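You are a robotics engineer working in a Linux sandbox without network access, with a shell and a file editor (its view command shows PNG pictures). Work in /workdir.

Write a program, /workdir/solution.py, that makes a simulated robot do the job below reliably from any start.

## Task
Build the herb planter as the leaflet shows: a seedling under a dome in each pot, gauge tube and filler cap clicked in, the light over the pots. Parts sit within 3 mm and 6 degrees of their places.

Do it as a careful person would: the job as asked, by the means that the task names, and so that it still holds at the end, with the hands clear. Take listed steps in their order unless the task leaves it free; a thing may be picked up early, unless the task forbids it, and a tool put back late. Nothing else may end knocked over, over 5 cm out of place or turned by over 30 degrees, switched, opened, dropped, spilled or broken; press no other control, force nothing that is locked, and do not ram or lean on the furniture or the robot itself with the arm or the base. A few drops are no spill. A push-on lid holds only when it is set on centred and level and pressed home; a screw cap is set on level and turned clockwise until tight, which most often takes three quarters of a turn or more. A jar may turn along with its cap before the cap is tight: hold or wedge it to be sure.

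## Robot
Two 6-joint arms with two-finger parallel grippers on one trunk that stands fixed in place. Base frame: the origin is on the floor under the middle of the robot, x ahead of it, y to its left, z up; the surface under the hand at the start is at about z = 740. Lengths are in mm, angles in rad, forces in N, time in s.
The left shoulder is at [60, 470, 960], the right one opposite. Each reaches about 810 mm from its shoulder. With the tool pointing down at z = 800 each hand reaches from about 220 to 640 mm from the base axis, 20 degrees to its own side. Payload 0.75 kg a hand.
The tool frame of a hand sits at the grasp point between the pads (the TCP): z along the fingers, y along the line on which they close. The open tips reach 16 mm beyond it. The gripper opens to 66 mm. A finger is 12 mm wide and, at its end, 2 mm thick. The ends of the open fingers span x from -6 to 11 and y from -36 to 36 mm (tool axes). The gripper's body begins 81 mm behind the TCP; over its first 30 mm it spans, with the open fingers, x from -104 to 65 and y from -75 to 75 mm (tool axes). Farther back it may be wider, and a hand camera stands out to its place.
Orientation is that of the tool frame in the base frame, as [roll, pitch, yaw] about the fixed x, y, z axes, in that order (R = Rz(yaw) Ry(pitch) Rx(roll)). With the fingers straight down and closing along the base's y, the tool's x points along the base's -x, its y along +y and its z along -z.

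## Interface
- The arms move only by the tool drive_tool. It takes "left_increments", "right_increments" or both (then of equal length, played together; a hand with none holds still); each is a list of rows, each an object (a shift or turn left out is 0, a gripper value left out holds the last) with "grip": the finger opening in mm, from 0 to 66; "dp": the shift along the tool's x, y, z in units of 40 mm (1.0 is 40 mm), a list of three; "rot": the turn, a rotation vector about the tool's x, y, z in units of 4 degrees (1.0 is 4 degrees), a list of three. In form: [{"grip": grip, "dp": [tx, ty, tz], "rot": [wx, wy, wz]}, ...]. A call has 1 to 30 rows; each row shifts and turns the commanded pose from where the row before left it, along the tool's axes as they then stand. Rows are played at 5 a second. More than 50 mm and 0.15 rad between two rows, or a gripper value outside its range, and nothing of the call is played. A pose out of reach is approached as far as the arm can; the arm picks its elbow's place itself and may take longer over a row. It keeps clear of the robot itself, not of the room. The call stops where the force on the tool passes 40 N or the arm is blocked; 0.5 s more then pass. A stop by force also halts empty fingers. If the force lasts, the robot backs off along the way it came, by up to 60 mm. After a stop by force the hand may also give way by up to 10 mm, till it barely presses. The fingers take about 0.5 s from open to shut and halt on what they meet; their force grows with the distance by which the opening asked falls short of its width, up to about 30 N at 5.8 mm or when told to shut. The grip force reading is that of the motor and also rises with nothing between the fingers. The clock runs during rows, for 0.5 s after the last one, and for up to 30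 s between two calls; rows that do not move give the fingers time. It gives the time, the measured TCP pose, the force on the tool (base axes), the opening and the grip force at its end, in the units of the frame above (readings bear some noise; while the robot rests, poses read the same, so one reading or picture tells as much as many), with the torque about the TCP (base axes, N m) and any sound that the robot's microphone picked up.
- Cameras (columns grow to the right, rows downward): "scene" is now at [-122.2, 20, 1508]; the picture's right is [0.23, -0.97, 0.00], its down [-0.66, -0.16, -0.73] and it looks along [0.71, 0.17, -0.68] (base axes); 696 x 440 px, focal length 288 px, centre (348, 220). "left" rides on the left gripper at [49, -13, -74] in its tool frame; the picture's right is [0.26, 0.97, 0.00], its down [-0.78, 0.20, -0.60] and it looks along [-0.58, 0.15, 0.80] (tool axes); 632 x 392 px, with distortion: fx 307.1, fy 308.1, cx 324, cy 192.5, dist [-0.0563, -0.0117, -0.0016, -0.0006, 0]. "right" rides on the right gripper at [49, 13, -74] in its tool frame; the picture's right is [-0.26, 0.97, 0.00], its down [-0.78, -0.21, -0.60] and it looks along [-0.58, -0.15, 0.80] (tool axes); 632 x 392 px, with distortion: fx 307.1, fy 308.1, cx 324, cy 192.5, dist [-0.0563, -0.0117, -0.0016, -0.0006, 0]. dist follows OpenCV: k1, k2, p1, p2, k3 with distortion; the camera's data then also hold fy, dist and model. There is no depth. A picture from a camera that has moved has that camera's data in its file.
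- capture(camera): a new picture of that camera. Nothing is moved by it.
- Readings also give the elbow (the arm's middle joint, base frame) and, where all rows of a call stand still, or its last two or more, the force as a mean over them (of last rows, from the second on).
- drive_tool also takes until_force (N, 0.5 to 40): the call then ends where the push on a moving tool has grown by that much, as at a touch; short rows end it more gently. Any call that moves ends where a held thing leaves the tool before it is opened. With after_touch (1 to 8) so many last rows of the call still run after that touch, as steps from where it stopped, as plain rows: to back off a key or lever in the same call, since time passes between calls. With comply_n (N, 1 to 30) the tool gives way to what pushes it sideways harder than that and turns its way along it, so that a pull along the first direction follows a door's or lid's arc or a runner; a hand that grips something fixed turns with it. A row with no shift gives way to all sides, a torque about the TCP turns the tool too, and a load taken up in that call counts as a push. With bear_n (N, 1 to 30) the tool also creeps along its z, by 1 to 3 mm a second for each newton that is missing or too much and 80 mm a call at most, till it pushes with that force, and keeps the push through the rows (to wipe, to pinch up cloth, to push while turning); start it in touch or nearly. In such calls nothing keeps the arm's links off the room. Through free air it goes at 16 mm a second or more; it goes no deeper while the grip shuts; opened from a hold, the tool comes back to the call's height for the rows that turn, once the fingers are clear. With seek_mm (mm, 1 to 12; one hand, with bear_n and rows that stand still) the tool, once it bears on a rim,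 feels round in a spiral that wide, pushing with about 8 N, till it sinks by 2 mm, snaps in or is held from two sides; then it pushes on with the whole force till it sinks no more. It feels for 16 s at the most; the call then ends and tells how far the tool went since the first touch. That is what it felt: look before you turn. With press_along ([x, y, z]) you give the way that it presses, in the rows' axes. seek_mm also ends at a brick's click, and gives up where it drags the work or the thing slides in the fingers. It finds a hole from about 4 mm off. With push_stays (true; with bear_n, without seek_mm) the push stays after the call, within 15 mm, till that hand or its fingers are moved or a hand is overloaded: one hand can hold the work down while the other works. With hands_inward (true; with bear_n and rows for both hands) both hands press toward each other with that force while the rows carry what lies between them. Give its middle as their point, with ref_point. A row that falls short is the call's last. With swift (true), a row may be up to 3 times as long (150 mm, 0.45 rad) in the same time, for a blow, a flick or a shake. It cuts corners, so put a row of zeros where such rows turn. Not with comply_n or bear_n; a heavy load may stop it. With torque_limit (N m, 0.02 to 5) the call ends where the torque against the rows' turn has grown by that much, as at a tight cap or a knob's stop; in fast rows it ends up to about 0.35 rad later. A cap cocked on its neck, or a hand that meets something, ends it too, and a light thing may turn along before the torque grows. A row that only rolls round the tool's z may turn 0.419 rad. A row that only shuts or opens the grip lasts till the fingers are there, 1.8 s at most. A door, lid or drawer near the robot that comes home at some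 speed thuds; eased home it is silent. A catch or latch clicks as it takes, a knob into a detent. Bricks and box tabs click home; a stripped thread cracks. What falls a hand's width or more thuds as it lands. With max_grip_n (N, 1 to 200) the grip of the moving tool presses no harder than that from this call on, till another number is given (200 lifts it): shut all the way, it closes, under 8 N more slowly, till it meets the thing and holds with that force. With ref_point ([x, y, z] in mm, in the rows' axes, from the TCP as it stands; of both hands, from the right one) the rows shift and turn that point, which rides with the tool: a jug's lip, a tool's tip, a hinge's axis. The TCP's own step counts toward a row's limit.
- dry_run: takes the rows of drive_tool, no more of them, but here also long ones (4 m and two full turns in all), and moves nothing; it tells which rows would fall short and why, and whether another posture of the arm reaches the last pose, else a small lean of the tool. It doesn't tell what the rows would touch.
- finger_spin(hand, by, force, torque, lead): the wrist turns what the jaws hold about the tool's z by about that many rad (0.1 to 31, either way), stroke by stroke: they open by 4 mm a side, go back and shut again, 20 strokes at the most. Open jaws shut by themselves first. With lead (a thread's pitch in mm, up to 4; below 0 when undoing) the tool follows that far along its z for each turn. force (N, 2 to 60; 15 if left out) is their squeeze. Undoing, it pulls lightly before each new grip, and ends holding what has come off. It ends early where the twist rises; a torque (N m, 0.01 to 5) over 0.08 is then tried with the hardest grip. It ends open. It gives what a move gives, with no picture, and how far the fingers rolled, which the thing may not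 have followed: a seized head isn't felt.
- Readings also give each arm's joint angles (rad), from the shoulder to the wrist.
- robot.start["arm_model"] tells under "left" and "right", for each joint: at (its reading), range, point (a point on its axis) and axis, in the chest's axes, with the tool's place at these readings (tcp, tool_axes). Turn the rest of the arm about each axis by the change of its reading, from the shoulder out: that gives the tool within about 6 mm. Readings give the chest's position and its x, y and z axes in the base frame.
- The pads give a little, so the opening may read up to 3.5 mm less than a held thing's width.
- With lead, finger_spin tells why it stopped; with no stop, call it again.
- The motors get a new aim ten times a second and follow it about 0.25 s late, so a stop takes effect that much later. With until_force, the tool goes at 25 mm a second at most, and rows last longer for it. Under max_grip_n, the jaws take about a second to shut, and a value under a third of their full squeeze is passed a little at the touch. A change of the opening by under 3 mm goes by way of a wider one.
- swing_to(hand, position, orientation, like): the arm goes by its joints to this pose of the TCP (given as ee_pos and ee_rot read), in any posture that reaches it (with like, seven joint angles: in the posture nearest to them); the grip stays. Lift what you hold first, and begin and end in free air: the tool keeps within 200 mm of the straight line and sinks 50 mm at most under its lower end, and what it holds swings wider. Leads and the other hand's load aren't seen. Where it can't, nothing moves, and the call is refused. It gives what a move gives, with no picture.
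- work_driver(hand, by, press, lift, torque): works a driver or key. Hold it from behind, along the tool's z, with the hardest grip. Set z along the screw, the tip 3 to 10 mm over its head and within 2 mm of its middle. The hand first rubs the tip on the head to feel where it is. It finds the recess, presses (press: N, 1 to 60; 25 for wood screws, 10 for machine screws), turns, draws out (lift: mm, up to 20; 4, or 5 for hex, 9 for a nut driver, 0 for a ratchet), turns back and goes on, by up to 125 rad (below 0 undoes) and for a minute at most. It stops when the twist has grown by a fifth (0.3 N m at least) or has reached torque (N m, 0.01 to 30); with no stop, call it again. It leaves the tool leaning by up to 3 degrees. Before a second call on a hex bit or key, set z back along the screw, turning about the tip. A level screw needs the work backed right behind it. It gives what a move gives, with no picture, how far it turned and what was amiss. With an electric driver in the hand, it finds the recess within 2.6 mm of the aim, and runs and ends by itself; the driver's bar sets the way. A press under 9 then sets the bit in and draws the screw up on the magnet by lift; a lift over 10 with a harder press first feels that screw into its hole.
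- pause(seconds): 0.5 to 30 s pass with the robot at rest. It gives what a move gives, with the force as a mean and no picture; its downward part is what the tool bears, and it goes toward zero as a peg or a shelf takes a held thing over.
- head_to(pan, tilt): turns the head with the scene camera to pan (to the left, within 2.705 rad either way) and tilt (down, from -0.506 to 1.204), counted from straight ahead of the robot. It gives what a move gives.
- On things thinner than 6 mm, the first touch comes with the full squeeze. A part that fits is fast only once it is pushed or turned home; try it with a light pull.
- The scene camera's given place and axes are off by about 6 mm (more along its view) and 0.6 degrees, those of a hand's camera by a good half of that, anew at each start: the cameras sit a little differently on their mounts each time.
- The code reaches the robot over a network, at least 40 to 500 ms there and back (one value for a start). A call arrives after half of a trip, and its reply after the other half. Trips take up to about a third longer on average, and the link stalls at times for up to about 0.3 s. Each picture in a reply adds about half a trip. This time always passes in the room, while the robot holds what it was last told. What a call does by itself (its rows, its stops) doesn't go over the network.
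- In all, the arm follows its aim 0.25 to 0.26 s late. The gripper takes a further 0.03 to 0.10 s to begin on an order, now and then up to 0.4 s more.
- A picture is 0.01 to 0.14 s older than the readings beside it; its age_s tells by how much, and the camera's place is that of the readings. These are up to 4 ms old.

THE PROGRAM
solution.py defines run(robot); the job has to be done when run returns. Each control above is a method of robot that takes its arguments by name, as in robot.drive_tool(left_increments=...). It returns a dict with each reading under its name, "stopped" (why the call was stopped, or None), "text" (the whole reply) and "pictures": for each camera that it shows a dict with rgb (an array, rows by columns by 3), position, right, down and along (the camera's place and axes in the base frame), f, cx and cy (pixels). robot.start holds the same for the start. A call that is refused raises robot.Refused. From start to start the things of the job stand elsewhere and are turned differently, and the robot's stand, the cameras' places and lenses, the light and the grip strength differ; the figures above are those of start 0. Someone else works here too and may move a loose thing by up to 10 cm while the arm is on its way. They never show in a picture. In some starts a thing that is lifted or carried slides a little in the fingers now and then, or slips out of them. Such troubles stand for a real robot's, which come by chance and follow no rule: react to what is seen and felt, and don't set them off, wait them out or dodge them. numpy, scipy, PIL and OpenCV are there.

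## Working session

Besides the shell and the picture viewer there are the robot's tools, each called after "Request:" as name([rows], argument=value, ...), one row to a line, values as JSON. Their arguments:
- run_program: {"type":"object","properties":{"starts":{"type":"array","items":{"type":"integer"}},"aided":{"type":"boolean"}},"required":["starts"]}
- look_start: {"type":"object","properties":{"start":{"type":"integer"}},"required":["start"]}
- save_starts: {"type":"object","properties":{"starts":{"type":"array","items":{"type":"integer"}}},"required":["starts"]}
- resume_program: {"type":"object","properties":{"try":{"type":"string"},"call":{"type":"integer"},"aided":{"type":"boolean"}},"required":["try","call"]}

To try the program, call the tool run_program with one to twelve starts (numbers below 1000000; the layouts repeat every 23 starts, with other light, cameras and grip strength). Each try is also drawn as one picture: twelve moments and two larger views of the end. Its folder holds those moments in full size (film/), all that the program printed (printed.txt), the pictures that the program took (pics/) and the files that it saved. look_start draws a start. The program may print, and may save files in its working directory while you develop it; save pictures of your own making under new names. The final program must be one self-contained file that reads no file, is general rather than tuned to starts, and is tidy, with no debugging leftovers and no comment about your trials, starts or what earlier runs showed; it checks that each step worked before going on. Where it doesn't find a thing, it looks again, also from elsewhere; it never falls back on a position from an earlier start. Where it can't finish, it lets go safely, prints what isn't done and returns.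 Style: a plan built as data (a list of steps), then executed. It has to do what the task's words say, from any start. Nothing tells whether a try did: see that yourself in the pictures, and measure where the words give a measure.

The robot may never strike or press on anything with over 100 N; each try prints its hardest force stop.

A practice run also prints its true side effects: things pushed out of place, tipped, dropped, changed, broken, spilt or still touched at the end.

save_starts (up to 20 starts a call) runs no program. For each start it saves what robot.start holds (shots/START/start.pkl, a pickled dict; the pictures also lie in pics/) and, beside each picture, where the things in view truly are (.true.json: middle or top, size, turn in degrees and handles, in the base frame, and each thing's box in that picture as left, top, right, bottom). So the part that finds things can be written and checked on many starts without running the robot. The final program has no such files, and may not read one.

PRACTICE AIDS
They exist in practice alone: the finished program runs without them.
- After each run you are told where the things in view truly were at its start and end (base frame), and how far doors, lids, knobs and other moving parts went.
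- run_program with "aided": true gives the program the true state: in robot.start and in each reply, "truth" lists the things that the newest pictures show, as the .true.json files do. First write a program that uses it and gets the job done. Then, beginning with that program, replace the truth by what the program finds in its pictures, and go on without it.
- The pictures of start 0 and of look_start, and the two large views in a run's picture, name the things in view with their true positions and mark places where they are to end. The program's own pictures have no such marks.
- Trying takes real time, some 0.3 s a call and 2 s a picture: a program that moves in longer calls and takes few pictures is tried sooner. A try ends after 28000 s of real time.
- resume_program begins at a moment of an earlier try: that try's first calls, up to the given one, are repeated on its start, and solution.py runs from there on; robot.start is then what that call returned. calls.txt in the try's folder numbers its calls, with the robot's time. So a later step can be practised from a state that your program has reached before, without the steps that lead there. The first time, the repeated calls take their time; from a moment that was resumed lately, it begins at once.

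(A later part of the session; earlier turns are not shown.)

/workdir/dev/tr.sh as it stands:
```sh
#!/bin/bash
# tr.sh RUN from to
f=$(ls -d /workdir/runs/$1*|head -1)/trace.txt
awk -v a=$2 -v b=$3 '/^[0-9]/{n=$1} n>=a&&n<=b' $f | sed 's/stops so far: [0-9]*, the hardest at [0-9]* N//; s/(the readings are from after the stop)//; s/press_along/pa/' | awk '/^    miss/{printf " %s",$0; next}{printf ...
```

```bash
cd /workdir/dev; ./tr.sh 031_start1 242 278 260; ./tr.sh 031_start3 105 208 240 | head -120
```

```text
242 capture left
 refit deck step [ 0. 0. -0.1] [ 0.8 -0.3 0. ] doubt [0.1 0.1 0.1] [0.1 0.2 0.2] rating 1.03 seen 333 vs truth [ 5.7 -3.2 4. ]
 fit_seated pot step [-1.5 -0.8 -0. ] [ 0.3 -0.2 1. ] doubt [0.6 0.6 2. ] [0.5 0.5 0.5] rating 1.19 seen 243 vs truth [ 6.1 -3. 1.5]
 verdict pot 1 rating 1.19 True
 CHECKPOINT pot 1 242
 route 1.7 pot True right tilt 16 q [0.7, 0.57, 1.66, -0.07, 0.63, 0.19] [1.15, 0.88, 0.99, -0.03, 1.0, 0.1]
243 578s l 19 [ 155.6 562. 1018.5] F [2.6 2. 0.1] gap 57.7 0.0 
244 582s r 19 [ 436.5 -150. 862.8] F [0.2 0. 2. ] gap 24.6 0.1 
245 capture right
 refit pot step [ 0. 0. -0.] [-0.3 0.3 0. ] doubt [0.1 0.1 0. ] [0.2 0.2 0.5] rating 1.16 seen 213 vs truth [ 3.9 -3.4 0.4]
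246 585s r 7 [ 444.5 -146.6 826.3] F [ 0.6 -1.4 2.4] gap 64.6 0.1 
247 587s r 7 [ 445. -145. 824.2] F [-0.5 -0.2 1.5] gap 64.6 0.0 miss [-0.2 -0.4 -1.5] [ 0.2 -0. 0.2]
248 capture right
 refit pot step [ 0. 0. -0.] [-0.2 -0.4 0. ] doubt [0.1 0.1 0. ] [0.2 0.2 0.3] rating 1.02 seen 250 vs truth [ 3.7 -3.7 0.4]
249 590s r 6 [ 444.6 -144.5 819.4] F [-2. -1.2 1.9] gap 64.6 0.1 miss [-0.4 0.4 0.7] [-0. -0.1 -0.1]
250 592s r 7 [ 445.9 -144.5 802.9] F [ 1.4 -0.4 2.4] gap 64.6 0.0 miss [1. 0.1 0.8] [ 0.1 -0.1 0.1]
251 594s r 3 [ 445.7 -144.6 802.8] F [-0.5 -0.6 3.7] gap 49.0 32.5 
252 596s r 9 [ 446.3 -144.7 824.3] F [ 1.4 0.5 -3.5] gap 49.0 33.1 
253 602s r 20 [308.5 86.8 883.6] F [ 0.4 -0.3 1.5] gap 49.0 32.8 
254 capture right
 load pot step [-0. 0.1 0. ] [ 0. -0. 0.4] doubt [0.4 0.3 1. ] [0.1 0.1 0.3] rating 0.93 seen 211 vs truth [ 5.2 -2.8 0.9]
 refit deck step [ 0. 0. -0.1] [0.1 0.1 0. ] doubt [0.1 0.1 0.1] [0.2 0.1 0.3] rating 0.92 seen 214 vs truth [ 5.7 -3.1 4. ]
255 605s r 6 [308.5 87. 875.6] F [1.5 2.3 0.8] gap 49.0 33.1 
256 607s r 7 [311.2 86.9 873. ] F [1.4 5. 2.2] gap 49.0 34.0 miss [ 1.7 -2.7 -4.5] [-0.3 0. 0. ]
257 capture right
 load pot step [ 0.4 0. -0.1] [-0. -0. 0.6] doubt [0.4 0.2 1. ] [0.1 0.1 0.3] rating 1.00 seen 209 vs truth [ 5.6 -2.6 0.9]
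 refit deck step [ 0. 0. -0.] [-0. -0.1 0. ] doubt [0.1 0.1 0.1] [0.2 0.1 0.2] rating 0.90 seen 214 vs truth [ 5.7 -3.2 4. ]
258 610s r 7 [309. 89.9 873.4] F [1.8 3.8 2.2] gap 49.0 33.0 miss [0. 1.1 1.7] [ 0.2 -0.3 -0.2]
259 612s r 8 [314.4 94.4 865. ] F [ -3.8 -10.2 15.6] gap 49.0 32.6 miss [ 6.5 7.4 24.6] [ 2.1 -1. 0.1]
260 614s r 6 [311.9 93.9 860.5] F [ -5.8 -13.5 25.2] gap 49.5 33.2 miss [ 3.1 5.6 17.5] [ 1.7 -0.8 -0.2]
261 617s r 7 [302. 87.5 825. ] F [-0.3 -0.5 17.8] gap 44.4 31.8 miss [ -9.5 -5.8 -21.7] [-2. 1.2 0. ]
262 620s r 8 [302.3 86.8 825.3] F [-2. -0.6 8.5] gap 44.4 32.3 miss [-3.9 -1.8 -9.1] [-0.7 0.6 0.2]
263 622s r 7 [302.3 86.3 825.4] F [-0.2 4.5 5.6] gap 44.4 31.7 miss [-3.3 -2.4 -7.6] [-1. 0.3 0.4]
264 624s r 7 [302.3 86.3 826.9] F [-2.4 -2. -1. ] gap 44.4 31.6 miss [-4.2 -2.1 -7.6] [-0.6 0.3 0.3]
265 626s r 7 [314.2 86.2 840.6] F [-2.3 -4.8 2.7] gap 44.4 31.9 miss [ 9.2 -0.8 6.9] [ 0.6 -0.5 -0.7]
266 628s r 7 [313.3 90.9 840.2] F [ 1.5 2. 10.1] gap 44.4 32.0 miss [ 5. 2.7 11.7] [ 1.2 -0.5 -0.4]
267 631s r 3 [312.8 91.1 840. ] F [0.6 1.3 0.7] gap 57.5 0.0 
268 633s r 8 [312.2 90.6 848.7] F [-0.3 -0.8 -2.8] gap 57.5 0.0 
269 634s r 0 {'position': [312.2, 90.6, 863.7], 'orientation': [-3.11, 0.27, -2.06]} [310.6 86.4 850.3] F [-3.5 -7.4 -1.2] gap 57.5 0.0 
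270 636s r 6 [285.3 54.9 857.5] F [ 2.9 7.5 -0.5] gap 57.5 0.0 
271 capture right
 refit deck step [ 0. 0. -0.3] [2.5 3.6 0. ] doubt [0.1 0.1 0.1] [0.2 0.1 0.3] rating 1.02 seen 180 vs truth [ 5.2 -2.6 4. ]
 fit_seated pot step [0.2 0.3 0. ] [ 0.3 -0.1 0.4] doubt [1.1 1.4 2. ] [1.2 1.6 1.2] rating 0.31 seen 169 vs truth [ 8.3 3. -27.1]
 verdict pot 2 rating 0.31 False
272 644s r 25 [ 165.6 -558.2 1019.8] F [ 2.7 -2.3 2.3] gap 57.5 0.1 
273 650s l 27 [319.9 116.4 991.3] F [0.9 0.1 2.1] gap 65.8 0.0 
274 capture left
275 655s l 16 [273. 148.3 971.3] F [ 1.8 -4.2 1.2] gap 65.8 0.0 
276 capture left
277 659s l 16 [267.4 65.1 978.4] F [-0.2 -1.2 2.6] gap 65.8 0.1 
278 capture left
 refit deck step [0. 0. 0.1] [ 0.1 -0.4 0. ] doubt [0.1 0.1 0.1] [0.1 0.1 0.2] rating 1.02 seen 777 vs truth [ 5.2 -3. 4. ]
 fit_seated pot step [ 0.5 -1.2 0. ] [ 1.2 -0.9 -3.7] doubt [1.2 1.2 4. ] [1.1 1.1 0.6] rating 0.47 seen 355 vs truth [ 8.5 1.7 -31.2]
 verdict pot 2 rating 0.47 False
 TROUBLE the pot 2 is not in its seat

105 capture left
 refit trough step [ 0. 0. -0.] [-0.8 -1.3 0. ] doubt [0.1 0.1 0.2] [0.5 0.5 0.8] rating 1.07 seen 114 vs truth [ 1. -3.9 0. ]
 fit_seated deck step [ 0.3 0. -0.2] [ 0.5 0.8 -0.8] doubt [0.3 0.3 0.2] [0.3 0.5 0.5] rating 0.89 seen 338 vs truth [ 1.4 -2.3 3.2]
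 verdict deck rating 0.89 True
 CHECKPOINT deck 105
 route 2.7 float True right tilt 32 q [-0.12, 0.51, 1.75, 0.75, 0.66, -1.46] [0.71, 0.84, 1.11, 0.09, 0.64, -0.16]
106 297s l 24 [ 166.2 554.1 1019.3] F [3.5 2.1 1.3] gap 33.5 0.1 
107 301s r 16 [ 550.4 -451.6 907. ] F [-0.8 -0.9 2.6] gap 17.7 0.1 
108 capture right
 refit float step [ 0. 0. -0.] [-0.5 -1.3 0. ] doubt [0.1 0.1 0. ] [0.4 0.3 0.9] rating 1.03 seen 49 vs truth [-2.1 -4.7 0.5]
109 304s r 9 [ 560.6 -444.2 864. ] F [0.3 0.9 3. ] gap 20.8 0.1 
110 306s r 7 [ 560.8 -447.6 862.5] F [ 1.3 -0.9 2. ] gap 20.8 0.0 miss [-0.7 -2.3 -0.3] [-0.1 -0.1 -0.5]
111 capture right
 refit float step [ 0. 0. -0.] [-1.2 -1.1 0. ] doubt [0.1 0.1 0. ] [0.8 0.6 0.8] rating 1.02 seen 34 vs truth [-3.3 -5.8 0.5]
112 309s r 6 [ 560.6 -447. 856.1] F [0.5 0.4 1.5] gap 20.8 0.1 miss [ 0.3 -0.6 0.3] [ 0. -0.1 -0.1]
113 311s r 7 [ 561.2 -446. 835.7] F [ 0.9 -0.5 2.4] gap 20.8 0.0 miss [0.9 0.6 0.3] [-0.1 -0. -0. ]
114 313s r 3 [ 561.1 -446. 835.4] F [ 1.7 -0.2 4.2] gap 4.7 21.2 
115 315s r 9 [ 561.1 -442.2 858.9] F [ 1.1 0.6 -4.4] gap 4.7 20.7 
116 321s r 20 [446.9 -71.3 920.6] F [1.3 0.7 3.1] gap 4.7 21.1 
117 capture right
 load float step [-0.2 0.3 0. ] [0.1 0. 1. ] doubt [0.6 1.3 0.9] [1.2 0.2 1.2] rating 0.89 seen 57 vs truth [ 0.6 -4.6 0.7]
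 refit deck step [0. 0. 0.] [0.7 0.2 0. ] doubt [0.1 0.1 0.2] [0.2 0.3 0.3] rating 0.93 seen 282 vs truth [ 1.7 -2.7 4. ]
118 325s r 9 [542.2 -35.8 914.9] F [1.3 1.9 2.5] gap 4.7 21.2 
119 327s r 7 [545. -37.8 912.7] F [-0.1 -0.5 2.8] gap 4.7 20.6 miss [ 1.1 -2.7 -1.5] [-0.2 0.1 -0.4]
120 capture right
 load float step [-0.1 0.2 0. ] [0.2 0.1 0.8] doubt [0.6 1.3 0.9] [1.2 0.2 1. ] rating 0.98 seen 57 vs truth [ 0.6 -5.3 0.7]
 refit deck step [0. 0. 0.] [0. 0. 0.] doubt [0.1 0.1 0.3] [0.6 0.7 0.8] rating 0.77 seen 6 vs truth [ 1.7 -2.7 4. ]
121 330s r 6 [544.3 -35.7 908.8] F [0.2 0.9 2.8] gap 4.7 21.3 miss [0.7 0.2 1.2] [ 0.3 -0.2 0.1]
122 332s r 7 [543.8 -37.4 906.2] F [-3.1 -3.2 1.3] gap 4.7 20.9 miss [-0.8 -2.9 -1.5] [-0.6 0.3 0.1]
123 334s r 7 [543.8 -35.4 904.7] F [3.1 2.5 2.9] gap 4.7 21.2 miss [-0.1 1.3 -2.5] [0.2 0.1 0.1]
124 336s r 7 [544.1 -34.2 908.1] F [1.9 1.7 1.3] gap 4.7 20.9 miss [0.3 1.3 1.7] [ 0.1 0. -0.2]
125 339s r 7 [544.1 -34.9 907.1] F [2.6 1.9 1.6] gap 4.7 20.5 miss [ 0.3 -0.5 -0.7] [-0.2 -0.2 0.1]
126 346s r 30 {'bear_n': 3.0, 'pa': [0.55, 0.02, 0.84]} [545.7 -33.5 903.3] F [1.7 0.7 7.2] gap 4.7 20.6 
 touched [ 3.1 2.8 67.2]
127 348s r 9 [543.3 -35.8 902.5] F [ 1.1 1.6 10.6] gap 4.7 20.8 
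 pressed 6 [-0.9 -0.8 66.4]
128 350s r 7 [544.1 -34.6 903.3] F [2.4 2. 2.5] gap 4.7 21.0 
 rested [ 0.3 0.8 67.2]
129 capture right
 load float step [-0.1 -2.8 0. ] [0.1 0.1 0.4] doubt [0.6 1.3 0.9] [1.2 0.2 1. ] rating 0.97 seen 60 vs truth [ 0.1 -5.4 1.1]
 refit deck step [0. 0. 0.] [0. 0. 0.] doubt [0.1 0.1 0.3] [0.6 0.6 0.8] rating 0.75 seen 11 vs truth [ 1.7 -3.7 4. ]
130 353s r 7 [545.6 -30.9 916.6] F [ 0.4 -0.3 -4.1] gap 4.7 21.3 
131 354s r 0 {'position': [545.6, -30.9, 931.6], 'orientation': [-3.11, 0.59, -2.28]} [542.2 -33.6 918. ] F [-7.5 -7. -1.2] gap 4.7 20.9 
132 357s r 7 [546.7 -35.8 915.4] F [3.5 2.9 1.3] gap 4.7 21.5 miss [ 3.2 -0.1 2.3] [ 0.3 -0.3 -0.3]
133 capture right
 load float step [-0.1 -2.9 0. ] [0.1 0.1 0.4] doubt [0.6 1.2 0.9] [1.1 0.2 1. ] rating 1.02 seen 60 vs truth [ 0.1 -5.4 1.1]
 refit deck step [0. 0. 0.] [0. 0. 0.] doubt [0.1 0.1 0.3] [0.6 0.7 0.8] rating 0.57 seen 5 vs truth [ 1.7 -3.7 4. ]
134 360s r 10 [543.1 -34.9 909.7] F [-5.7 -5.1 0.7] gap 4.7 21.4 miss [-0.6 0.2 2.8] [ 0. -0.2 -0.2]
135 362s r 6 [544. -35.9 906.1] F [-8.3 -6.8 -0.9] gap 4.7 20.9 miss [-0.5 -0.8 -1.1] [-0. 0.3 0. ]
136 365s r 7 [545.6 -34.1 908.3] F [1.9 0.6 1.9] gap 4.7 20.7 miss [2.3 1.5 1.6] [ 0.2 -0.4 0. ]
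137 367s r 7 [545.1 -35.5 905.3] F [-7.1 -5.8 0. ] gap 4.7 21.1 miss [-0.2 -1.4 -2.2] [-0.3 0.2 0. ]
138 369s r 7 [543.4 -35.1 903.2] F [-0.7 -1.3 -0.8] gap 4.7 21.4 miss [-1.5 0.5 -2.9] [-0. 0.3 0.2]
139 371s r 7 [545.3 -35.5 906.5] F [3.3 1.5 2. ] gap 4.7 21.5 miss [ 2. -0.4 1.1] [ 0. -0.2 -0.2]
140 374s r 7 [544.2 -34.3 907.3] F [3.1 3.9 2.1] gap 4.7 21.0 miss [-0.7 1.1 0.6] [0.1 0. 0.1]
141 380s r 30 {'bear_n': 3.0, 'pa': [0.51, 0.02, 0.86]} [544.8 -33.9 900.7] F [0. 0.2 5.4] gap 4.7 21.1 
 touched [ 1.7 2.1 65.3]
142 383s r 8 [540.8 -37.1 889.7] F [1.8 2.1 2. ] gap 5.0 20.9 
 pressed 6 [-4.8 -3.2 54.3]
143 385s r 5 [542.8 -35.5 887.7] F [0.9 0.5 2.2] gap 5.0 20.9 
 rested [-1.6 -0.6 52.3]
144 capture right
 load float step [-0.1 -3.2 0. ] [0.1 0.1 0.8] doubt [0.5 0.8 0.9] [0.8 0.2 1. ] rating 0.95 seen 60 vs truth [ 0.2 -5. -0.1]
 refit deck step [0. 0. 0.] [0. 0. 0.] doubt [0.1 0.1 0.2] [0.4 0.5 0.5] rating 0.86 seen 68 vs truth [ 1.7 -3.7 4. ]
145 388s r 9 [546.6 -31.6 917.2] F [ 1.3 0.6 -4.9] gap 5.0 21.3 
146 389s r 0 {'position': [546.6, -31.6, 932.2], 'orientation': [-3.11, 0.53, -2.27]} [543.8 -33.8 920.7] F [-9.4 -7.9 -1.7] gap 5.0 21.1 
147 392s r 7 [547. -36.3 912. ] F [-9.2 -7. 0.6] gap 5.0 20.6 miss [ 2.8 -1.5 -0.4] [-0.1 0. -0.2]
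148 capture right
 load float step [ 0. -0.5 -0. ] [0.4 0.1 0.6] doubt [0.6 1.3 0.9] [1.1 0.2 1. ] rating 0.97 seen 59 vs truth [ 0.7 -4.8 0.7]
 refit deck step [0. 0. 0.] [0. 0. 0.] doubt [0.1 0.1 0.3] [0.6 0.6 0.8] rating 0.80 seen 10 vs truth [ 1.7 -3.7 4. ]
149 395s r 9 [544.6 -34.2 904.5] F [5.3 3.6 1.1] gap 5.0 21.2 miss [-0.7 1.2 -2.9] [ 0.1 0.1 -0. ]
150 397s r 7 [545.4 -35. 911.1] F [3. 3.4 0.9] gap 5.0 20.7 miss [ 0.6 -0. 4. ] [-0. -0.2 -0.1]
151 400s r 7 [545.8 -35.9 909.2] F [-4.2 -4.6 1. ] gap 5.0 21.1 miss [ 0.6 -0.4 0.7] [ 0.2 -0.1 -0.1]
152 402s r 7 [545.8 -36.4 908.8] F [0.5 0. 2.3] gap 5.0 21.1 miss [ 0.5 -1.2 0.7] [-0.1 -0.1 0.1]
153 404s r 7 [545.5 -34.4 910.4] F [1.1 1.3 2.4] gap 5.0 20.8 miss [0.2 1.8 2.3] [ 0.3 -0.2 -0.3]
154 406s r 7 [544.6 -34.5 909.4] F [1.7 1.8 2.6] gap 5.0 20.8 miss [-0.6 0.1 0.8] [-0.1 -0.1 0.2]
155 409s r 7 [545.2 -34.8 907.1] F [-3.6 -3.2 0.4] gap 5.0 21.1 miss [ 0.3 0.1 -1.3] [-0. -0.1 0.1]
156 416s r 30 {'bear_n': 3.0, 'pa': [0.54, 0.01, 0.85]} [545.1 -34.4 892.3] F [1.2 1.4 2.3] gap 5.0 20.8 
 touched [ 0.4 0.9 56.4]
157 418s r 9 [540.3 -38.5 880.6] F [-3.5 -3.5 0.8] gap 5.0 20.7 
 pressed 6 [-6.6 -5.6 44.8]
158 420s r 5 [543.6 -36. 879.7] F [-5. -4.3 1.9] gap 5.0 20.6 
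 rested [-2.3 -1.7 43.9]
159 capture right
 load float step [ 0. -2.1 -0. ] [-0.5 0.1 -0.7] doubt [0.6 1.5 0.9] [1.4 0.2 1.2] rating 0.96 seen 57 vs truth [ 0.8 -5.4 1.7]
 refit deck step [0. 0. 0.1] [0.3 0.1 0. ] doubt [0.1 0.1 0.2] [0.3 0.5 0.5] rating 0.81 seen 93 vs truth [ 2.1 -3.6 4. ]
160 424s r 11 [547.8 -30.5 918.5] F [ 1.7 0.7 -5. ] gap 5.0 21.1 
161 425s r 0 {'position': [547.8, -30.5, 933.5], 'orientation': [-3.12, 0.56, -2.28]} [545.1 -32.5 921.3] F [-8.3 -7.9 -1.1] gap 5.0 21.2 
162 427s r 8 [546.7 -36.1 913. ] F [4.3 4.5 1.8] gap 5.0 21.1 miss [ 2.9 -1. 0.1] [ 0. -0.2 -0.6]
163 capture right
 load float step [ 0. 2.4 -0. ] [0.3 0.2 0.5] doubt [0.7 1.4 0.9] [1.3 0.2 1.1] rating 0.95 seen 49 vs truth [ 0.4 -5.4 0.1]
 refit deck step [0. 0. 0.] [0. 0. 0.] doubt [0.1 0.1 0.3] [0.6 0.7 0.8] rating 0.80 seen 7 vs truth [ 2.1 -3.6 4. ]
164 431s r 9 [545.7 -34.4 909.5] F [1.4 1.7 0.8] gap 5.0 20.8 miss [ 0.9 -0.2 2. ] [-0. -0. 0.2]
165 433s r 7 [545.4 -34. 908.4] F [2. 1.4 2.8] gap 5.0 20.9 miss [0.6 0.3 0.7] [ 0. -0.1 0.1]
166 435s r 7 [544. -34.3 906.7] F [2.7 1.1 0.9] gap 5.0 20.6 miss [-1.4 -0.5 -1. ] [-0.2 0.2 0.1]
167 437s r 7 [544.5 -33.8 906.3] F [1.8 1.3 1.3] gap 5.0 21.2 miss [ 0.3 0.9 -0.9] [ 0.2 -0.1 -0.1]
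168 440s r 7 [544.2 -34.1 909.2] F [-0.7 -0.8 1.3] gap 5.0 21.2 miss [-0.8 -0.5 2.3] [-0.2 0.1 -0.1]
169 442s r 7 [546.1 -34.1 908.8] F [3.2 1.3 3. ] gap 5.0 21.1 miss [2.1 0.5 0.6] [ 0.2 -0.3 0. ]
170 444s r 7 [544.9 -34. 908.9] F [-2.6 -1.8 1.1] gap 5.0 20.8 miss [-0.9 -0.1 0.8] [-0.1 0.1 0.1]
171 451s r 30 {'bear_n': 3.0, 'pa': [0.58, 0.01, 0.81]} [545.9 -32.6 901.5] F [ 0.1 -2.1 5.7] gap 5.0 20.6 
 touched [ 1.8 3. 65.5]
172 454s r 9 [541.2 -37.1 889.9] F [ 1.2 -0.6 1.1] gap 5.0 21.0 
 pressed 6 [-5.4 -3.8 54. ]
173 455s r 5 [544.4 -34.4 890.2] F [-1.1 -2.2 2.5] gap 5.0 21.0 
 rested [-0.8 0.7 54.2]
174 capture right
 load float step [ 0. 3.5 -0. ] [0.5 0.2 0.9] doubt [0.7 1.5 0.9] [1.3 0.2 1.2] rating 0.97 seen 47 vs truth [-0.1 -4.9 -0. ]
 refit deck step [0. 0. 0.] [0. 0. 0.] doubt [0.1 0.1 0.3] [0.6 0.6 0.7] rating 0.82 seen 25 vs truth [ 2.1 -3.6 4. ]
175 459s r 9 [547.9 -29.9 915.3] F [ 0.4 1. -5. ] gap 5.0 21.3 
176 460s r 0 {'position': [547.9, -29.9, 930.3], 'orientation': [-3.11, 0.62, -2.27]} [544.6 -32.2 915.5] F [-6.9 -5.7 -1.8] gap 5.0 20.9 
177 462s r 7 [547.1 -34.3 914.8] F [5.1 3.3 0.9] gap 5.0 20.9 miss [3.4 0.8 1.8] [ 0. -0.4 -0.2]
178 capture right
 load float step [ 0. 6.3 -0.1] [-0.2 0.2 -0. ] doubt [0.7 0.9 0.9] [0.9 0.2 1.1] rating 0.96 seen 44 vs truth [-0.5 -6.2 0.6]
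 refit deck step [0. 0. 0.] [0. 0. 0.] doubt [0.1 0.1 0.3] [1. 1. 1.] rating 0.00 seen 0 vs truth [ 2.1 -3.6 4. ]
179 466s r 11 [544.2 -36.4 909. ] F [-3.1 -4. -0.2] gap 5.0 21.2 miss [ 0.2 -1.3 2.1] [ 0.1 0.3 -0. ]
180 468s r 7 [545.2 -34.3 911.5] F [0.9 0.4 2.3] gap 5.0 20.8 miss [2.6 1.2 4.4] [ 0.2 -0.6 -0.1]
181 470s r 7 [542.7 -35.1 907.4] F [-0.6 -0.2 1.3] gap 5.0 20.5 miss [-1.8 -0.3 -0.9] [0.1 0.1 0.1]
182 473s r 7 [543.5 -34.2 906.9] F [-3.8 -3.3 0.9] gap 5.0 21.6 miss [ 0.2 0.7 -0.2] [-0.1 0.1 -0.1]
183 475s r 7 [544.4 -35.2 904.9] F [2. 1.8 1.3] gap 5.0 21.6 miss [ 0.7 -0.5 -2. ] [0. 0.1 0.1]
184 477s r 7 [542.6 -34.8 905.1] F [2.8 3. 1.5] gap 5.0 21.0 miss [-1.3 0.1 -1. ] [-0.1 0. 0. ]
```

```bash
cd /workdir/dev; grep -l seek ../runs/*/trace.txt ../runs/*/printed.txt ../runs/*/calls.txt 2>/dev/null | head; ./tr.sh 031_start6 177 230 230 | head -90
```

```text
../runs/016_start0/trace.txt
../runs/018_start0/trace.txt

177 capture right
 refit deck step [0. 0. 0.5] [ 0.9 -0.4 0. ] doubt [0.1 0.1 0.2] [0.2 0.1 0.2] rating 0.80 seen 267 vs truth [-1.8 -1.2 4. ]
 fit_seated filler cap step [ 1. -1.4 0. ] [1.1 0.6 0.6] doubt [0.7 0.6 2. ] [0.9 0.6 0.5] rating 1.05 seen 56 vs truth 
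 verdict filler cap rating 1.05 True
 CHECKPOINT filler cap 177
 route 0.0 gauge tube True right tilt 0 q [0.52, 0.52, 1.76, 0.0, 0.87, 0.3] [0.87, 0.59, 1.39, 0.0, 1.16, 0.35]
178 439s r 14 [ 411.7 -257.5 864.5] F [2.6 2.5 1.5] gap 42.6 0.0 
179 capture right
 refit gauge tube step [ 0. 0. -0.] [-0.1 0.3 0. ] doubt [0.1 0.1 0. ] [0.4 0.1 0.9] rating 1.10 seen 151 vs truth 
180 442s r 6 [ 429. -257.4 832.3] F [-4.3 -3. 1.6] gap 31.5 0.1 
181 444s r 7 [ 437. -256.3 833. ] F [-2.3 -1.2 1.9] gap 31.5 0.1 miss [ 2.9 -0.5 0.5] [ 0.2 -0.3 -0.3]
182 capture right
 refit gauge tube step [ 0. 0. -0.] [0.1 0.2 0. ] doubt [0.1 0.1 0. ] [0.2 0.1 0.8] rating 1.10 seen 186 vs truth 
183 447s r 6 [ 435.5 -254.7 827.7] F [ 0. -0.8 1.3] gap 31.5 0.1 miss [1.3 0.8 2.2] [ 0.4 -0.2 0.1]
184 449s r 8 [ 435.7 -255.5 798.1] F [ 1.4 -0.6 1.8] gap 31.5 0.1 miss [ 1.5 -0.1 -0.3] [ 0. 0. -0.3]
185 452s r 7 [ 434.8 -256. 798.2] F [2.5 0.8 2.2] gap 31.5 0.0 miss [ 0.4 -0.6 -0.1] [-0.1 0. 0.2]
186 453s r 3 [ 434.1 -255.2 798. ] F [0.8 0.1 4.6] gap 15.6 22.0 
187 456s r 9 [ 430.8 -257. 819.5] F [-0.2 -0.6 -4.8] gap 15.6 21.5 
188 460s r 12 [378.9 -93.5 907.2] F [0.5 1.2 2.9] gap 15.6 22.0 
189 capture right
 load gauge tube step [-0.6 0. -0.1] [ 0.4 -0.3 -0.3] doubt [0.3 0.3 1. ] [0.3 0.2 0.6] rating 1.13 seen 122 vs truth 
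 refit deck step [ 0. 0. -0.1] [-0.1 -0.1 0. ] doubt [0.1 0.1 0.1] [0.1 0.2 0.3] rating 0.86 seen 261 vs truth [-1.9 -1.3 4. ]
190 463s r 6 [379.2 -93.5 901.3] F [2.1 1.6 2.2] gap 15.6 21.7 
191 465s r 7 [380.6 -92.5 897.1] F [1.9 1.3 2.6] gap 15.6 21.8 miss [ 2. -0.8 -1. ] [-0.3 -0.5 0.2]
192 capture right
 load gauge tube step [-0.6 0. -0.1] [ 0.4 -0.3 -0.2] doubt [0.3 0.3 1. ] [0.3 0.2 0.6] rating 1.13 seen 122 vs truth 
 refit deck step [ 0. 0. -0.] [0.2 0.1 0. ] doubt [0.1 0.1 0.1] [0.1 0.1 0.3] rating 0.89 seen 237 vs truth [-1.7 -1.2 4. ]
193 468s r 7 [378.3 -92.2 893.7] F [1. 0.7 2.7] gap 15.6 21.4 miss [-0.7 -0.2 1.5] [ 0.1 -0.1 -0.2]
194 470s r 7 [384.3 -87.5 882.7] F [ 1.4 0.3 13.1] gap 15.2 22.1 miss [ 6.4 5.8 12.2] [ 1.5 -1.3 -0. ]
195 472s r 6 [381.1 -92.2 870.8] F [ 3.6 1.9 13.3] gap 14.8 22.2 miss [ 1.3 -0.9 -0.8] [-0. -0. -0.3]
196 474s r 7 [380.7 -92. 869.5] F [ 6.2 6.2 14.1] gap 14.8 22.0 miss [ 1. 0.1 -1. ] [ 0.2 -0.1 0.2]
197 477s r 7 [378.5 -94.2 868.1] F [ 2.3 0.1 11. ] gap 14.8 22.2 miss [-1.7 -2.9 -1.8] [-0.6 0.4 -0.2]
198 479s r 7 [378.4 -93.3 866. ] F [4.8 4.7 8.3] gap 14.8 22.0 miss [-0.3 -0.2 -3.2] [-0.2 0.1 -0. ]
199 481s r 7 [375.4 -93.6 865. ] F [3.7 0.9 4.7] gap 14.8 21.7 miss [-3.8 -1.5 -3.6] [-0.4 0.4 0.2]
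200 483s r 7 [375.4 -94. 864.9] F [-1.2 -2.3 1. ] gap 14.8 21.6 miss [-2.3 -1.5 -2.7] [-0.4 0.6 0.1]
201 487s r 14 {'bear_n': 3.0, 'pa': [0.01, 0.01, 1.0]} [375.9 -93.1 864. ] F [-0.9 -1.5 5.5] gap 14.8 21.6 
 touched [-3.8 -1.6 5.8]
202 489s r 8 [375.8 -93.2 863.8] F [ 1.9 1.6 11.4] gap 14.8 22.2 
 pressed 10 [-4. -1.7 5.6]
203 491s r 7 [375.6 -93.5 863.6] F [ 3.8 2.9 17.9] gap 14.8 22.2 
 pressed 16 [-4.3 -1.9 5.4]
204 494s r 7 [375.1 -94.1 863.6] F [ 2.3 2.5 23.9] gap 14.8 22.1 
 pressed 22 [-4.9 -2.6 5.4]
205 496s r 7 [371.9 -96. 859.5] F [ 4.3 4. 25.3] gap 15.2 22.0 
 pressed 27 [-8.5 -4.9 1.4]
206 499s r 11 [371.8 -95.8 859.6] F [-4.1 -4.3 2.8] gap 14.8 21.4 
 rested [-8.6 -4.9 1.5]
207 capture right
 load gauge tube step [-0.4 -0.1 -0. ] [-0.2 -0.2 -0.2] doubt [0.3 0.4 1. ] [0.4 0.2 0.7] rating 0.82 seen 118 vs truth 
 refit deck step [ 0. 0. -0.5] [-0.9 -0.7 0. ] doubt [0.1 0.1 0.1] [0.2 0.1 0.2] rating 0.88 seen 126 vs truth [-1.6 -0.9 4. ]
208 502s r 8 [373.4 -93. 879.5] F [ 1.1 1.4 -4.4] gap 14.8 22.2 
209 503s r 0 {'position': [373.4, -93.0, 894.5], 'orientation': [-3.13, -0.01, -2.56]} [370.1 -96.8 882.1] F [-2.9 -3.7 -1.7] gap 14.8 22.1 
210 506s r 8 [383.2 -89.4 884.7] F [-0.4 -0.8 1.3] gap 14.8 22.0 miss [4.8 3.4 8.8] [ 1. -0.8 -0. ]
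211 capture right
 load gauge tube step [-0. 2.3 -0. ] [-2.1 -0.1 -3.8] doubt [0.3 0.4 1. ] [0.4 0.2 0.8] rating 1.06 seen 112 vs truth 
 refit deck step [ 0. 0. -0.2] [ 0.2 -0.2 0. ] doubt [0.1 0.1 0.1] [0.1 0.1 0.2] rating 0.83 seen 248 vs truth [-1.5 -1.1 4. ]
212 509s r 9 [379.3 -90.6 881.8] F [-0.7 -0.8 15.9] gap 14.8 21.6 miss [ 5.6 5. 14.9] [ 1.4 -1.4 -0. ]
213 511s r 6 [374.9 -96.2 862.3] F [ 0.7 -0.3 8.1] gap 14.8 22.3 miss [-0.8 -2.7 -6. ] [-0.4 0.1 -0.2]
214 513s r 7 [375. -96.3 861.5] F [4.4 2.8 7.6] gap 14.8 21.2 miss [-0.1 -1.6 -4. ] [-0.4 0.3 0.2]
215 516s r 7 [374.4 -97. 861.4] F [1.6 2.9 3.2] gap 14.8 22.0 miss [-0.9 -2. -3.3] [-0.4 0.5 -0.1]
216 518s r 7 [373.1 -96.7 862.6] F [ 0.4 -0.1 1.6] gap 14.8 21.9 miss [-1.6 -1. -1.5] [-0.3 0.3 -0.1]
217 520s r 7 [371.8 -95.4 865. ] F [0.2 0.5 1.3] gap 14.8 21.6 miss [-2.5 -0.1 -0.1] [-0.2 0.2 0.4]
218 522s r 7 [373. -94.6 865.8] F [1.8 2.3 2.2] gap 14.8 21.9 miss [-0.3 0.4 -0.1] [ 0. -0. -0.2]
219 526s r 14 {'bear_n': 3.0, 'pa': [0.06, -0.0, 1.0]} [374.1 -93.4 857.3] F [1.4 0. 6.4] gap 14.8 22.1 
 touched [-0.5 1.5 2.5]
220 528s r 8 [373.9 -94.3 857.3] F [ 4.1 3.5 11.9] gap 14.8 21.5 
 pressed 10 [-0.9 0.4 2.5]
221 530s r 7 [373.1 -95.5 857.4] F [ 1. -0.8 16. ] gap 14.8 21.9 
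 pressed 16 [-2. -1.1 2.7]
222 533s r 7 [372.8 -95.7 857.2] F [ 3.1 2. 22.3] gap 14.8 22.6 
 pressed 22 [-2.4 -1.3 2.5]
223 535s r 7 [372.4 -95.9 856.6] F [ 2. 1.2 27.4] gap 14.8 21.6 
 pressed 27 [-2.9 -1.5 1.9]
224 538s r 12 [372.5 -95.8 857.1] F [-1.8 -3. 3.1] gap 14.8 22.2 
 rested [-2.8 -1.4 2.4]
225 capture right
 load gauge tube step [-0.5 9.7 0.1] [-2.2 -0.4 -3.7] doubt [0.5 0.4 2. ] [0.3 0.2 0.5] rating 1.04 seen 122 vs truth 
 refit deck step [ 0. 0. -0.4] [-1.1 -0.5 0. ] doubt [0.1 0.1 0.1] [0.2 0.1 0.2] rating 0.80 seen 128 vs truth [-1.6 -0.6 4. ]
226 541s r 8 [372.2 -95.1 875.5] F [ 0.6 0.5 -5.8] gap 14.8 22.2 
227 542s r 0 {'position': [372.2, -95.1, 890.5], 'orientation': [-3.14, 0.05, -2.58]} [369.8 -98. 878. ] F [-0.3 -1.4 -2.7] gap 14.8 22.4 
228 545s r 7 [378.2 -93.4 880.7] F [0.6 0.8 1.9] gap 14.8 21.3 miss [3.8 1.5 8.2] [ 0.6 -0.7 -0.1]
229 capture right
 load gauge tube step [ 0.4 -3. -0. ] [ 0.9 -0.1 1.6] doubt [0.4 0.4 1. ] [0.5 0.3 1.2] rating 0.73 seen 117 vs truth 
 refit deck step [0. 0. 0.] [-0. -0.1 0. ] doubt [0.1 0.1 0.1] [0.1 0.1 0.2] rating 0.86 seen 227 vs truth [-1.6 -0.7 4. ]
230 548s r 11 [376.9 -94. 879.2] F [-2.5 -2.8 10.5] gap 14.8 21.7 miss [0.4 0.4 7.2] [ 0.4 -0.3 0. ]
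```

```bash
cd /workdir/runs; grep -h -B3 -A3 seek 016_start0/trace.txt 018_start0/trace.txt | cut -c1-700
```

```text
    pressed 3 [ 0.4  1.6 68.6]
126 capture right
    load float step [-0.1  1.3  0. ] [ 0.2 -0.  -0.1] doubt [0.5 1.2 1. ] [1.2 0.2 1.1] rating 0.98 seen 67 vs truth [-1.5 -3.2 -0.5]
127 254s r 5 {'bear_n': 8, 'press_along': [0.42, 0.01, 0.91], 'seek_mm': 4} [563.6 -54.9 899.4] F [ 8.6  8.6 11.5] gap 4.9 29.8 the right tool went since the first touch: [0.6, 0.8, -3.7] | stops so far: 1, the hardest at 40 N
    seek [ 1.4  2.4 64.7]
128 258s r 20 {'bear_n': 3, 'press_along': [0.44, 0.01, 0.9]} [561.7 -58.6 900. ] F [-1.6  0.5  4.6] gap 4.6 30.4 stops so far: 1, the hardest at 40 N
    pressed [-0.5 -1.3 65.2]
129 capture right
--
    pressed 3 [2.1 2.7 6.5]
191 capture right
    load gauge tube step [ 0.2 -1.9 -0. ] [-0.3 -0.1  0.1] doubt [0.5 0.5 1. ] [0.4 0.2 0.6] rating 0.96 seen 144 vs truth [ 1.7 -1.5 -0.5]
192 378s r 5 {'bear_n': 20, 'press_along': [0.44, -0.01, 0.9], 'seek_mm': 4} [558.5 -51.  849.1] F [5.2 8.4 8.6] gap 14.8 29.7 the right tool went since the first touch: [1.9, 4.8, -5.4] | stops so far: 1, the hardest at 40 N
    seek [ 2.   9.7 -5. ]
193 382s r 20 {'bear_n': 20, 'press_along': [0.45, -0.02, 0.89]} [562.8 -46.3 847.3] F [-3.4  0.1 21.4] gap 14.8 29.9 stops so far: 1, the hardest at 40 N
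    pressed [ 6.1 14.4 -6.6]
194 capture right
--
    pressed 3 [2.4 2.3 8. ]
210 capture right
    load gauge tube step [-0.1 -0.2  0. ] [-0.1 -0.1  0.2] doubt [0.4 0.4 1. ] [0.3 0.2 0.5] rating 1.11 seen 139 vs truth 
211 397s r 5 {'bear_n': 20, 'press_along': [0.33, 0.01, 0.94], 'seek_mm': 4} [531.9 -97.3 861.5] F [-9.2 -9.3 10.5] gap 14.8 29.3 the right tool went since the first touch: [-1.7, -2.0, -1.9]
    seek [0.7 0.4 6. ]
212 401s r 20 {'bear_n': 20, 'press_along': [0.33, 0.01, 0.94]} [538.8 -92.2 861.3] F [-2.1 -3.4 22.2] gap 14.8 29.6 
    pressed [7.5 5.5 6. ]
213 capture right
```

```bash
cd /workdir/dev; ./tr.sh 031_start4 149 190 260 | head -80; ./tr.sh 031_start6 255 300 230 | head -70
```

```text
149 capture right
 refit deck step [0. 0. 0.3] [-0.3 -0.3 0. ] doubt [0.1 0.1 0.1] [0.1 0.1 0.2] rating 0.91 seen 237 vs truth [1.6 3. 4. ]
 fit_seated float step [-1.2 -2.2 0. ] [-1.1 1. -0.4] doubt [1.1 1.3 2. ] [1.6 1.4 2.3] rating 0.92 seen 12 vs truth [ 0.3 6.6 -1.3]
 verdict float rating 0.92 True
 CHECKPOINT float 149
 route 4.2 filler cap True right tilt 32 q [-0.23, 0.61, 1.9, 0.95, 0.65, -1.99] [1.08, 0.98, 0.87, -0.02, 0.74, 0.04]
150 341s r 16 [ 489.3 -489. 828. ] F [0.8 0.1 1.9] gap 13.7 0.1 
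151 capture right
 refit filler cap step [ 0. 0. -0.] [-0.1 -0.4 0. ] doubt [0.1 0.1 0. ] [0.3 0.2 0.8] rating 0.99 seen 51 vs truth 
152 344s r 9 [ 503.1 -474.1 793.1] F [-0.5 -0.7 2.2] gap 49.7 0.1 
153 346s r 6 [ 502.4 -473.3 786.6] F [-4.5 1.3 2.8] gap 49.7 0.2 miss [-3.1 0.2 -3.8] [ 0.1 0.3 -0.2]
154 capture right
 refit filler cap step [0. 0. 0.] [0.5 0. 0. ] doubt [0.1 0.1 0. ] [0.2 0.2 0.3] rating 0.92 seen 94 vs truth 
155 348s r 6 [ 505.2 -473. 783.6] F [-5.4 0.1 2.2] gap 49.7 0.0 miss [-0.9 0.6 0.2] [-0.1 -0.1 0. ]
156 350s r 7 [ 507. -474.2 766.1] F [-3.8 1. 2.8] gap 49.7 0.1 miss [ 0.6 -0.6 -0.8] [ 0.2 -0. 0.1]
157 352s r 3 [ 507.7 -474.2 765.8] F [-6. 1.5 2.4] gap 32.2 27.5 
158 354s r 9 [ 513.4 -471.4 795.6] F [ 3. -0.8 -4. ] gap 32.2 28.0 
159 361s r 29 [415.1 94.5 848.6] F [0.8 1.6 1.7] gap 32.2 27.8 
160 capture right
 load filler cap step [ 0.4 -1.4 -0.1] [0.3 0. 0.4] doubt [0.8 0.4 0.9] [0.2 0.2 0.5] rating 0.75 seen 63 vs truth 
 refit deck step [0. 0. 0.2] [ 1. -0.1 0. ] doubt [0.1 0.1 0.1] [0.3 0.1 0.2] rating 0.76 seen 216 vs truth [2.6 2.9 4. ]
161 364s r 7 [384.4 114.1 841.4] F [ 0.2 -0.6 2. ] gap 32.2 28.2 
162 366s r 7 [386.8 112.4 833.2] F [3.7 5. 0.1] gap 32.2 28.2 miss [ 0.9 -3.7 -8.5] [-0.5 -0.1 -0. ]
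163 capture right
 load filler cap step [-0.1 2.9 0. ] [-1. -0. 0.] doubt [0.9 0.3 0.9] [0.2 0.2 0.4] rating 0.83 seen 65 vs truth 
 refit deck step [ 0. 0. -0.2] [-0.4 0.3 0. ] doubt [0.1 0.1 0.2] [0.3 0.2 0.3] rating 0.86 seen 102 vs truth [2.2 3.1 4. ]
164 369s r 11 [387.5 117.7 838.7] F [1.2 2.2 1.1] gap 32.2 27.8 miss [1.5 2.4 5.3] [ 0.5 -0.3 -0.1]
165 371s r 7 [386. 116.3 835.8] F [1. 0.7 0.9] gap 32.2 28.0 miss [-0.3 0.6 1.7] [ 0.1 0.2 -0.2]
166 373s r 7 [385.9 114.2 830.9] F [1.8 2.6 1.1] gap 32.2 28.0 miss [-0.1 -1.5 -3.3] [-0.1 -0.1 -0. ]
167 375s r 7 [384. 115.2 832.7] F [-0.1 -2.6 0.5] gap 32.2 27.7 miss [-2.1 0.2 0.2] [-0.3 0.1 0. ]
168 377s r 7 [387.2 116.2 835.6] F [-0.3 -0.6 1.7] gap 32.2 28.0 miss [2.2 1. 2.5] [0.3 0.1 0.1]
169 379s r 7 [385.5 115.3 832.9] F [-3.5 -6.8 2.7] gap 32.2 28.0 miss [-1.1 -0.6 -1.5] [-0.3 0.2 -0. ]
170 381s r 7 [386.1 115.5 831.8] F [ -5.5 -10.2 0.7] gap 32.2 27.6 miss [ 0.3 0.1 -1.4] [-0.2 0. -0.1]
171 384s r 14 {'bear_n': 3.0, 'pa': [0.55, -0.04, 0.83]} [387.9 116.9 827.5] F [ -5.7 -10.7 5.3] gap 32.2 28.0 
 touched [1.8 1.5 6.5]
172 388s r 13 [386.2 114.1 825. ] F [0.6 0. 8.3] gap 32.2 27.1 
 pressed 10 [-0. -1.6 3.8]
173 390s r 11 [386.1 113.8 824.5] F [ 6.4 11.3 14.7] gap 32.4 28.2 
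 pressed 16 [-0.1 -1.9 3.3]
174 393s r 10 [385.8 112.8 824. ] F [ 2.7 2.7 21.3] gap 32.4 28.0 
 pressed 22 [-0.4 -3. 2.7]
175 395s r 9 [385.8 112.5 823.7] F [ 5.7 9.5 26.3] gap 32.4 28.0 heard: snap
 pressed 27 [-0.4 -3.4 2.4]
176 400s r 22 [386.2 114.3 823.2] F [-3.8 -6.1 3.3] gap 32.5 28.3 heard: pop
 rested [ 0. -1.2 2.1]
177 402s r 3 [385.2 115.8 823.6] F [-2.8 -5.4 1. ] gap 42.5 0.0 heard: snap
178 404s r 8 [388. 121.1 848.4] F [ 1.1 1.4 -3.9] gap 42.5 0.1 
179 405s r 0 {'position': [388.0, 121.1, 863.4], 'orientation': [3.1, 0.59, -2.16]} [385.9 119.1 848.4] F [ 1.7 4.7 -0.5] gap 42.5 0.1 
180 407s r 8 [346.1 77.5 851.8] F [ 2.3 5.4 -0.6] gap 42.5 0.1 
181 capture right
 refit deck step [ 0. 0. -0.2] [ 0.2 -0.6 0. ] doubt [0.1 0.1 0.1] [0.2 0.1 0.2] rating 1.01 seen 290 vs truth [2.4 2.6 4. ]
 fit_seated filler cap step [ 0.7 -1. 0. ] [0.5 0.2 0.6] doubt [0.6 0.6 2. ] [0.8 0.6 0.5] rating 1.08 seen 56 vs truth 
 verdict filler cap rating 1.08 True
 CHECKPOINT filler cap 181
 route 0.8 gauge tube True right tilt 16 q [0.12, 0.22, 2.35, 0.52, 0.55, -1.68] [0.75, 0.76, 1.09, 0.01, 1.0, -0.05]
182 412s r 18 [ 345.2 -403.7 863.3] F [0.9 0.3 2.5] gap 42.5 0.1 
183 capture right
 refit gauge tube step [0. 0. 0.] [-0.6 -0.1 0. ] doubt [0.1 0.1 0. ] [0.2 0.3 0.9] rating 1.14 seen 150 vs truth 
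184 414s r 7 [ 350.8 -383.4 836.1] F [0.5 0.7 2.8] gap 32.5 0.0 
185 416s r 6 [ 352.2 -386.6 832.3] F [ 0.4 -0.8 1.6] gap 32.5 0.0 miss [-0. -1.9 -0.9] [-0.1 -0.1 -0.1]
186 capture right
 refit gauge tube step [0. 0. 0.] [0.4 0.5 0. ] doubt [0.1 0.1 0. ] [0.2 0.3 0.7] rating 1.13 seen 195 vs truth 
187 418s r 6 [ 353.6 -384.3 826.2] F [-2.1 0.2 1.1] gap 32.5 0.0 miss [1. 0. 0.] [-0.1 0. -0.2]
188 420s r 9 [ 353.4 -384.1 799.1] F [1. 0.1 2.6] gap 32.5 0.0 miss [ 0.4 -0.1 -0.2] [ 0.2 -0. 0.3]
189 422s r 3 [ 353.3 -384.1 799. ] F [ 0.5 -0.4 2.6] gap 15.0 28.0 
190 424s r 9 [ 350.8 -382. 827.4] F [-1.1 0.1 -4.3] gap 15.0 28.3 

255 607s r 14 {'bear_n': 3.0, 'pa': [0.08, -0.02, 0.99]} [372. -96.8 871.8] F [-3.3 -3.2 4.2] gap 14.8 22.4 
 touched [-2.6 -2.6 14.3]
256 609s r 8 [370.1 -98.6 871.3] F [-2. -2.4 11.8] gap 14.8 21.8 
 pressed 10 [-5.1 -5. 13.9]
257 611s r 7 [370.1 -98.4 871.1] F [ 3.2 3.9 19. ] gap 14.8 22.1 
 pressed 16 [-5. -4.6 13.7]
258 614s r 7 [368.3 -98.8 870.6] F [ 0.7 2.1 25.4] gap 14.8 21.9 
 pressed 22 [-7.1 -5. 13.2]
259 616s r 7 [ 361.3 -107.3 845.7] F [-0.6 -0.1 7.2] gap 14.8 21.9 
 pressed 27 [-16. -16.2 -11.2]
260 618s r 8 [369. -99.1 845.9] F [-3.2 -4.2 4.5] gap 14.8 22.0 
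 rested [ -6.4 -5.8 -11.5]
261 capture right
 load gauge tube step [0.8 4.6 0. ] [-2.5 0.1 -1.4] doubt [0.7 0.7 1. ] [0.4 0.2 0.7] rating 0.72 seen 53 vs truth 
 refit deck step [0. 0. 0.4] [0.4 1.1 0. ] doubt [0.1 0.1 0.1] [0.2 0.1 0.2] rating 0.91 seen 119 vs truth [-1.9 -0.6 4. ]
262 622s r 10 [370.2 -96.6 879.4] F [ 0.5 0.7 -4.6] gap 14.8 22.0 
263 623s r 0 {'position': [370.2, -96.6, 894.4], 'orientation': [3.13, 0.05, -2.58]} [ 366.6 -101. 880.9] F [-1.8 -3.2 -2. ] gap 14.8 22.0 
264 626s r 9 [378.5 -92.8 886.4] F [-0.6 -0.6 1.5] gap 14.8 21.7 miss [ 5.3 3.1 11.2] [ 0.9 -0.9 -0.2]
265 capture right
 load gauge tube step [ 0.8 13.5 -0.1] [4. 0. 0.6] doubt [0.4 0.4 1. ] [0.3 0.2 0.6] rating 0.74 seen 157 vs truth 
 refit deck step [0. 0. 0.3] [ 0.3 -0. 0. ] doubt [0.1 0.1 0.1] [0.1 0.2 0.2] rating 0.79 seen 221 vs truth [-1.6 -0.6 4. ]
266 630s r 14 [380.5 -88. 876.9] F [0. 0.9 9.1] gap 14.8 22.2 miss [1.9 3.3 3.9] [ 0.8 -0.4 -0. ]
267 632s r 7 [377.4 -91. 872.4] F [-1.1 -1.5 7.1] gap 14.8 22.2 miss [-1.9 -1. -0.9] [-0.2 0.2 0.1]
268 635s r 7 [378.1 -90. 872.2] F [1.8 3.4 8.8] gap 14.8 21.9 miss [-0.3 0.9 -0.6] [ 0.2 -0.1 0.3]
269 637s r 7 [378.4 -91.4 872.5] F [0.6 0.4 4.9] gap 14.8 22.5 miss [-0.5 -1.3 -0.1] [-0.1 0.3 -0. ]
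270 639s r 7 [378.2 -91.2 872.7] F [1.7 1.6 4.9] gap 14.8 22.0 miss [-0.3 -0.4 -0. ] [-0.2 -0.1 -0.3]
271 641s r 7 [378.6 -90.5 872.5] F [-0.7 0.5 6.2] gap 14.8 22.1 miss [-0.3 0.4 -0.3] [0. 0.2 0.2]
272 645s r 14 {'bear_n': 3.0, 'pa': [0.25, 0.0, 0.97]} [378.6 -90.3 872.4] F [-0.1 -0.9 6.5] gap 14.8 22.2 
 touched [-1.3 0.9 11.6]
273 648s r 9 [375.1 -93.1 871.6] F [ 0.4 0.2 12.2] gap 14.8 21.8 
 pressed 10 [-5.7 -2.6 11. ]
274 650s r 8 [373.3 -92.5 871.3] F [-0.2 0.6 19. ] gap 14.8 22.0 
 pressed 16 [-7.9 -1.9 10.7]
275 652s r 8 [372. -92.4 871.2] F [ 0.5 0.8 26. ] gap 14.8 22.1 
 pressed 22 [-9.5 -1.7 10.7]
276 654s r 7 [369.5 -92.6 870.2] F [ 2.8 3.7 30.3] gap 15.2 22.4 
 pressed 27 [-12.5 -2.1 9.8]
277 658s r 13 [374.2 -93.4 863.7] F [ 0.2 1. -1.8] gap 14.8 22.2 
 rested [-6.9 -3.7 3.2]
278 capture right
 load gauge tube step [ 1.8 4.2 -0.1] [ 2.2 -0.1 1.7] doubt [0.3 0.4 1. ] [0.4 0.2 0.8] rating 0.83 seen 138 vs truth 
 refit deck step [0. 0. 0.] [ 0.1 -0.2 0. ] doubt [0.1 0.1 0.1] [0.1 0.1 0.2] rating 0.74 seen 189 vs truth [-1.5 -0.8 4. ]
279 661s r 8 [379. -90.3 890.2] F [ 0.5 0.1 -5.1] gap 14.8 21.9 
280 662s r 0 {'position': [379.0, -90.3, 905.2], 'orientation': [-3.13, 0.24, -2.56]} [375.6 -94.9 890.7] F [-1.9 -2.2 -2.6] gap 14.8 21.8 
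281 665s r 9 [383. -87.5 889.2] F [1.7 0.6 2. ] gap 14.8 22.2 miss [ 3.9 5. 10.8] [ 1.3 -0.7 0.1]
282 capture right
 load gauge tube step [ -0.6 -29.6 0.2] [-0.7 0.2 1. ] doubt [1.1 0.3 1.8] [0.4 0.2 0.9] rating 0.98 seen 51 vs truth 
 refit deck step [0. 0. 0.1] [-0.4 -0.1 0. ] doubt [0.1 0.1 0.1] [0.1 0.1 0.3] rating 0.86 seen 262 vs truth [-1.9 -0.9 4. ]
283 672s r 26 [377.8 -97.5 869. ] F [-6.6 -6.9 0.3] gap 14.8 22.8 miss [ 0.3 -5. -3.1] [-1. -0.2 -0.5]
284 674s r 7 [378.3 -92.1 872.4] F [-4.5 -6. 0.5] gap 14.8 21.8 miss [0.7 1.9 0.6] [ 0.2 -0.1 0. ]
285 676s r 7 [378.2 -93. 871.3] F [2.3 2. 1. ] gap 14.8 21.5 miss [ 0.3 -0. -0.9] [0.1 0. 0.2]
286 679s r 7 [378.3 -93.8 872.1] F [3.7 3.6 1.3] gap 14.8 21.9 miss [ 0.4 -0.6 0.3] [ 0. -0. -0.]
287 681s r 7 [377.5 -92.5 873.3] F [-1.6 -1.4 0.9] gap 14.8 21.5 miss [-0.4 1. 1.2] [-0.1 -0.1 -0.1]
288 683s r 7 [378.4 -92.5 873.1] F [2.3 1.8 2. ] gap 14.8 22.0 miss [0.9 0.7 0.5] [ 0.2 -0.1 0.1]
289 685s r 7 [376.8 -94.5 870.7] F [-8.3 -9.7 -0.3] gap 14.8 22.2 miss [-1.8 -2. -1.8] [-0.3 0.5 -0.1]
290 689s r 14 {'bear_n': 3.0, 'pa': [-0.42, -0.05, 0.91]} [377.7 -92.3 848.5] F [ 7.8 8.6 11.4] gap 14.8 22.5 
 touched [ -1.2 0.5 -11.5]
291 691s r 8 [380.5 -94.1 847.4] F [-1.3 -1.4 13. ] gap 14.8 21.9 
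 pressed 10 [ 2.6 -1.7 -12.7]
292 694s r 8 [381.8 -93.4 845.7] F [-0.5 -1.2 19.9] gap 14.8 21.9 
 pressed 16 [ 4.8 -1. -14.5]
293 696s r 8 [382.2 -94.1 840.9] F [-1.6 -0.8 25.9] gap 14.8 22.4 
 pressed 22 [ 5.5 -2. -19.3]
294 698s r 8 [382.8 -97.5 822. ] F [-4. -3.6 19.3] gap 11.0 22.1 
 pressed 27 [ 5.7 -6.5 -38. ]
295 701s r 8 [382.5 -97.9 821.9] F [ 0.8 -3.1 2.8] gap 10.6 22.1 
 rested [ 3.7 -5.7 -38.1]
296 capture right
 load gauge tube step [-0.3 0.4 0. ] [ 0.3 0.1 -0.5] doubt [1. 0.8 1. ] [0.5 0.3 0.9] rating 0.76 seen 28 vs truth 
```

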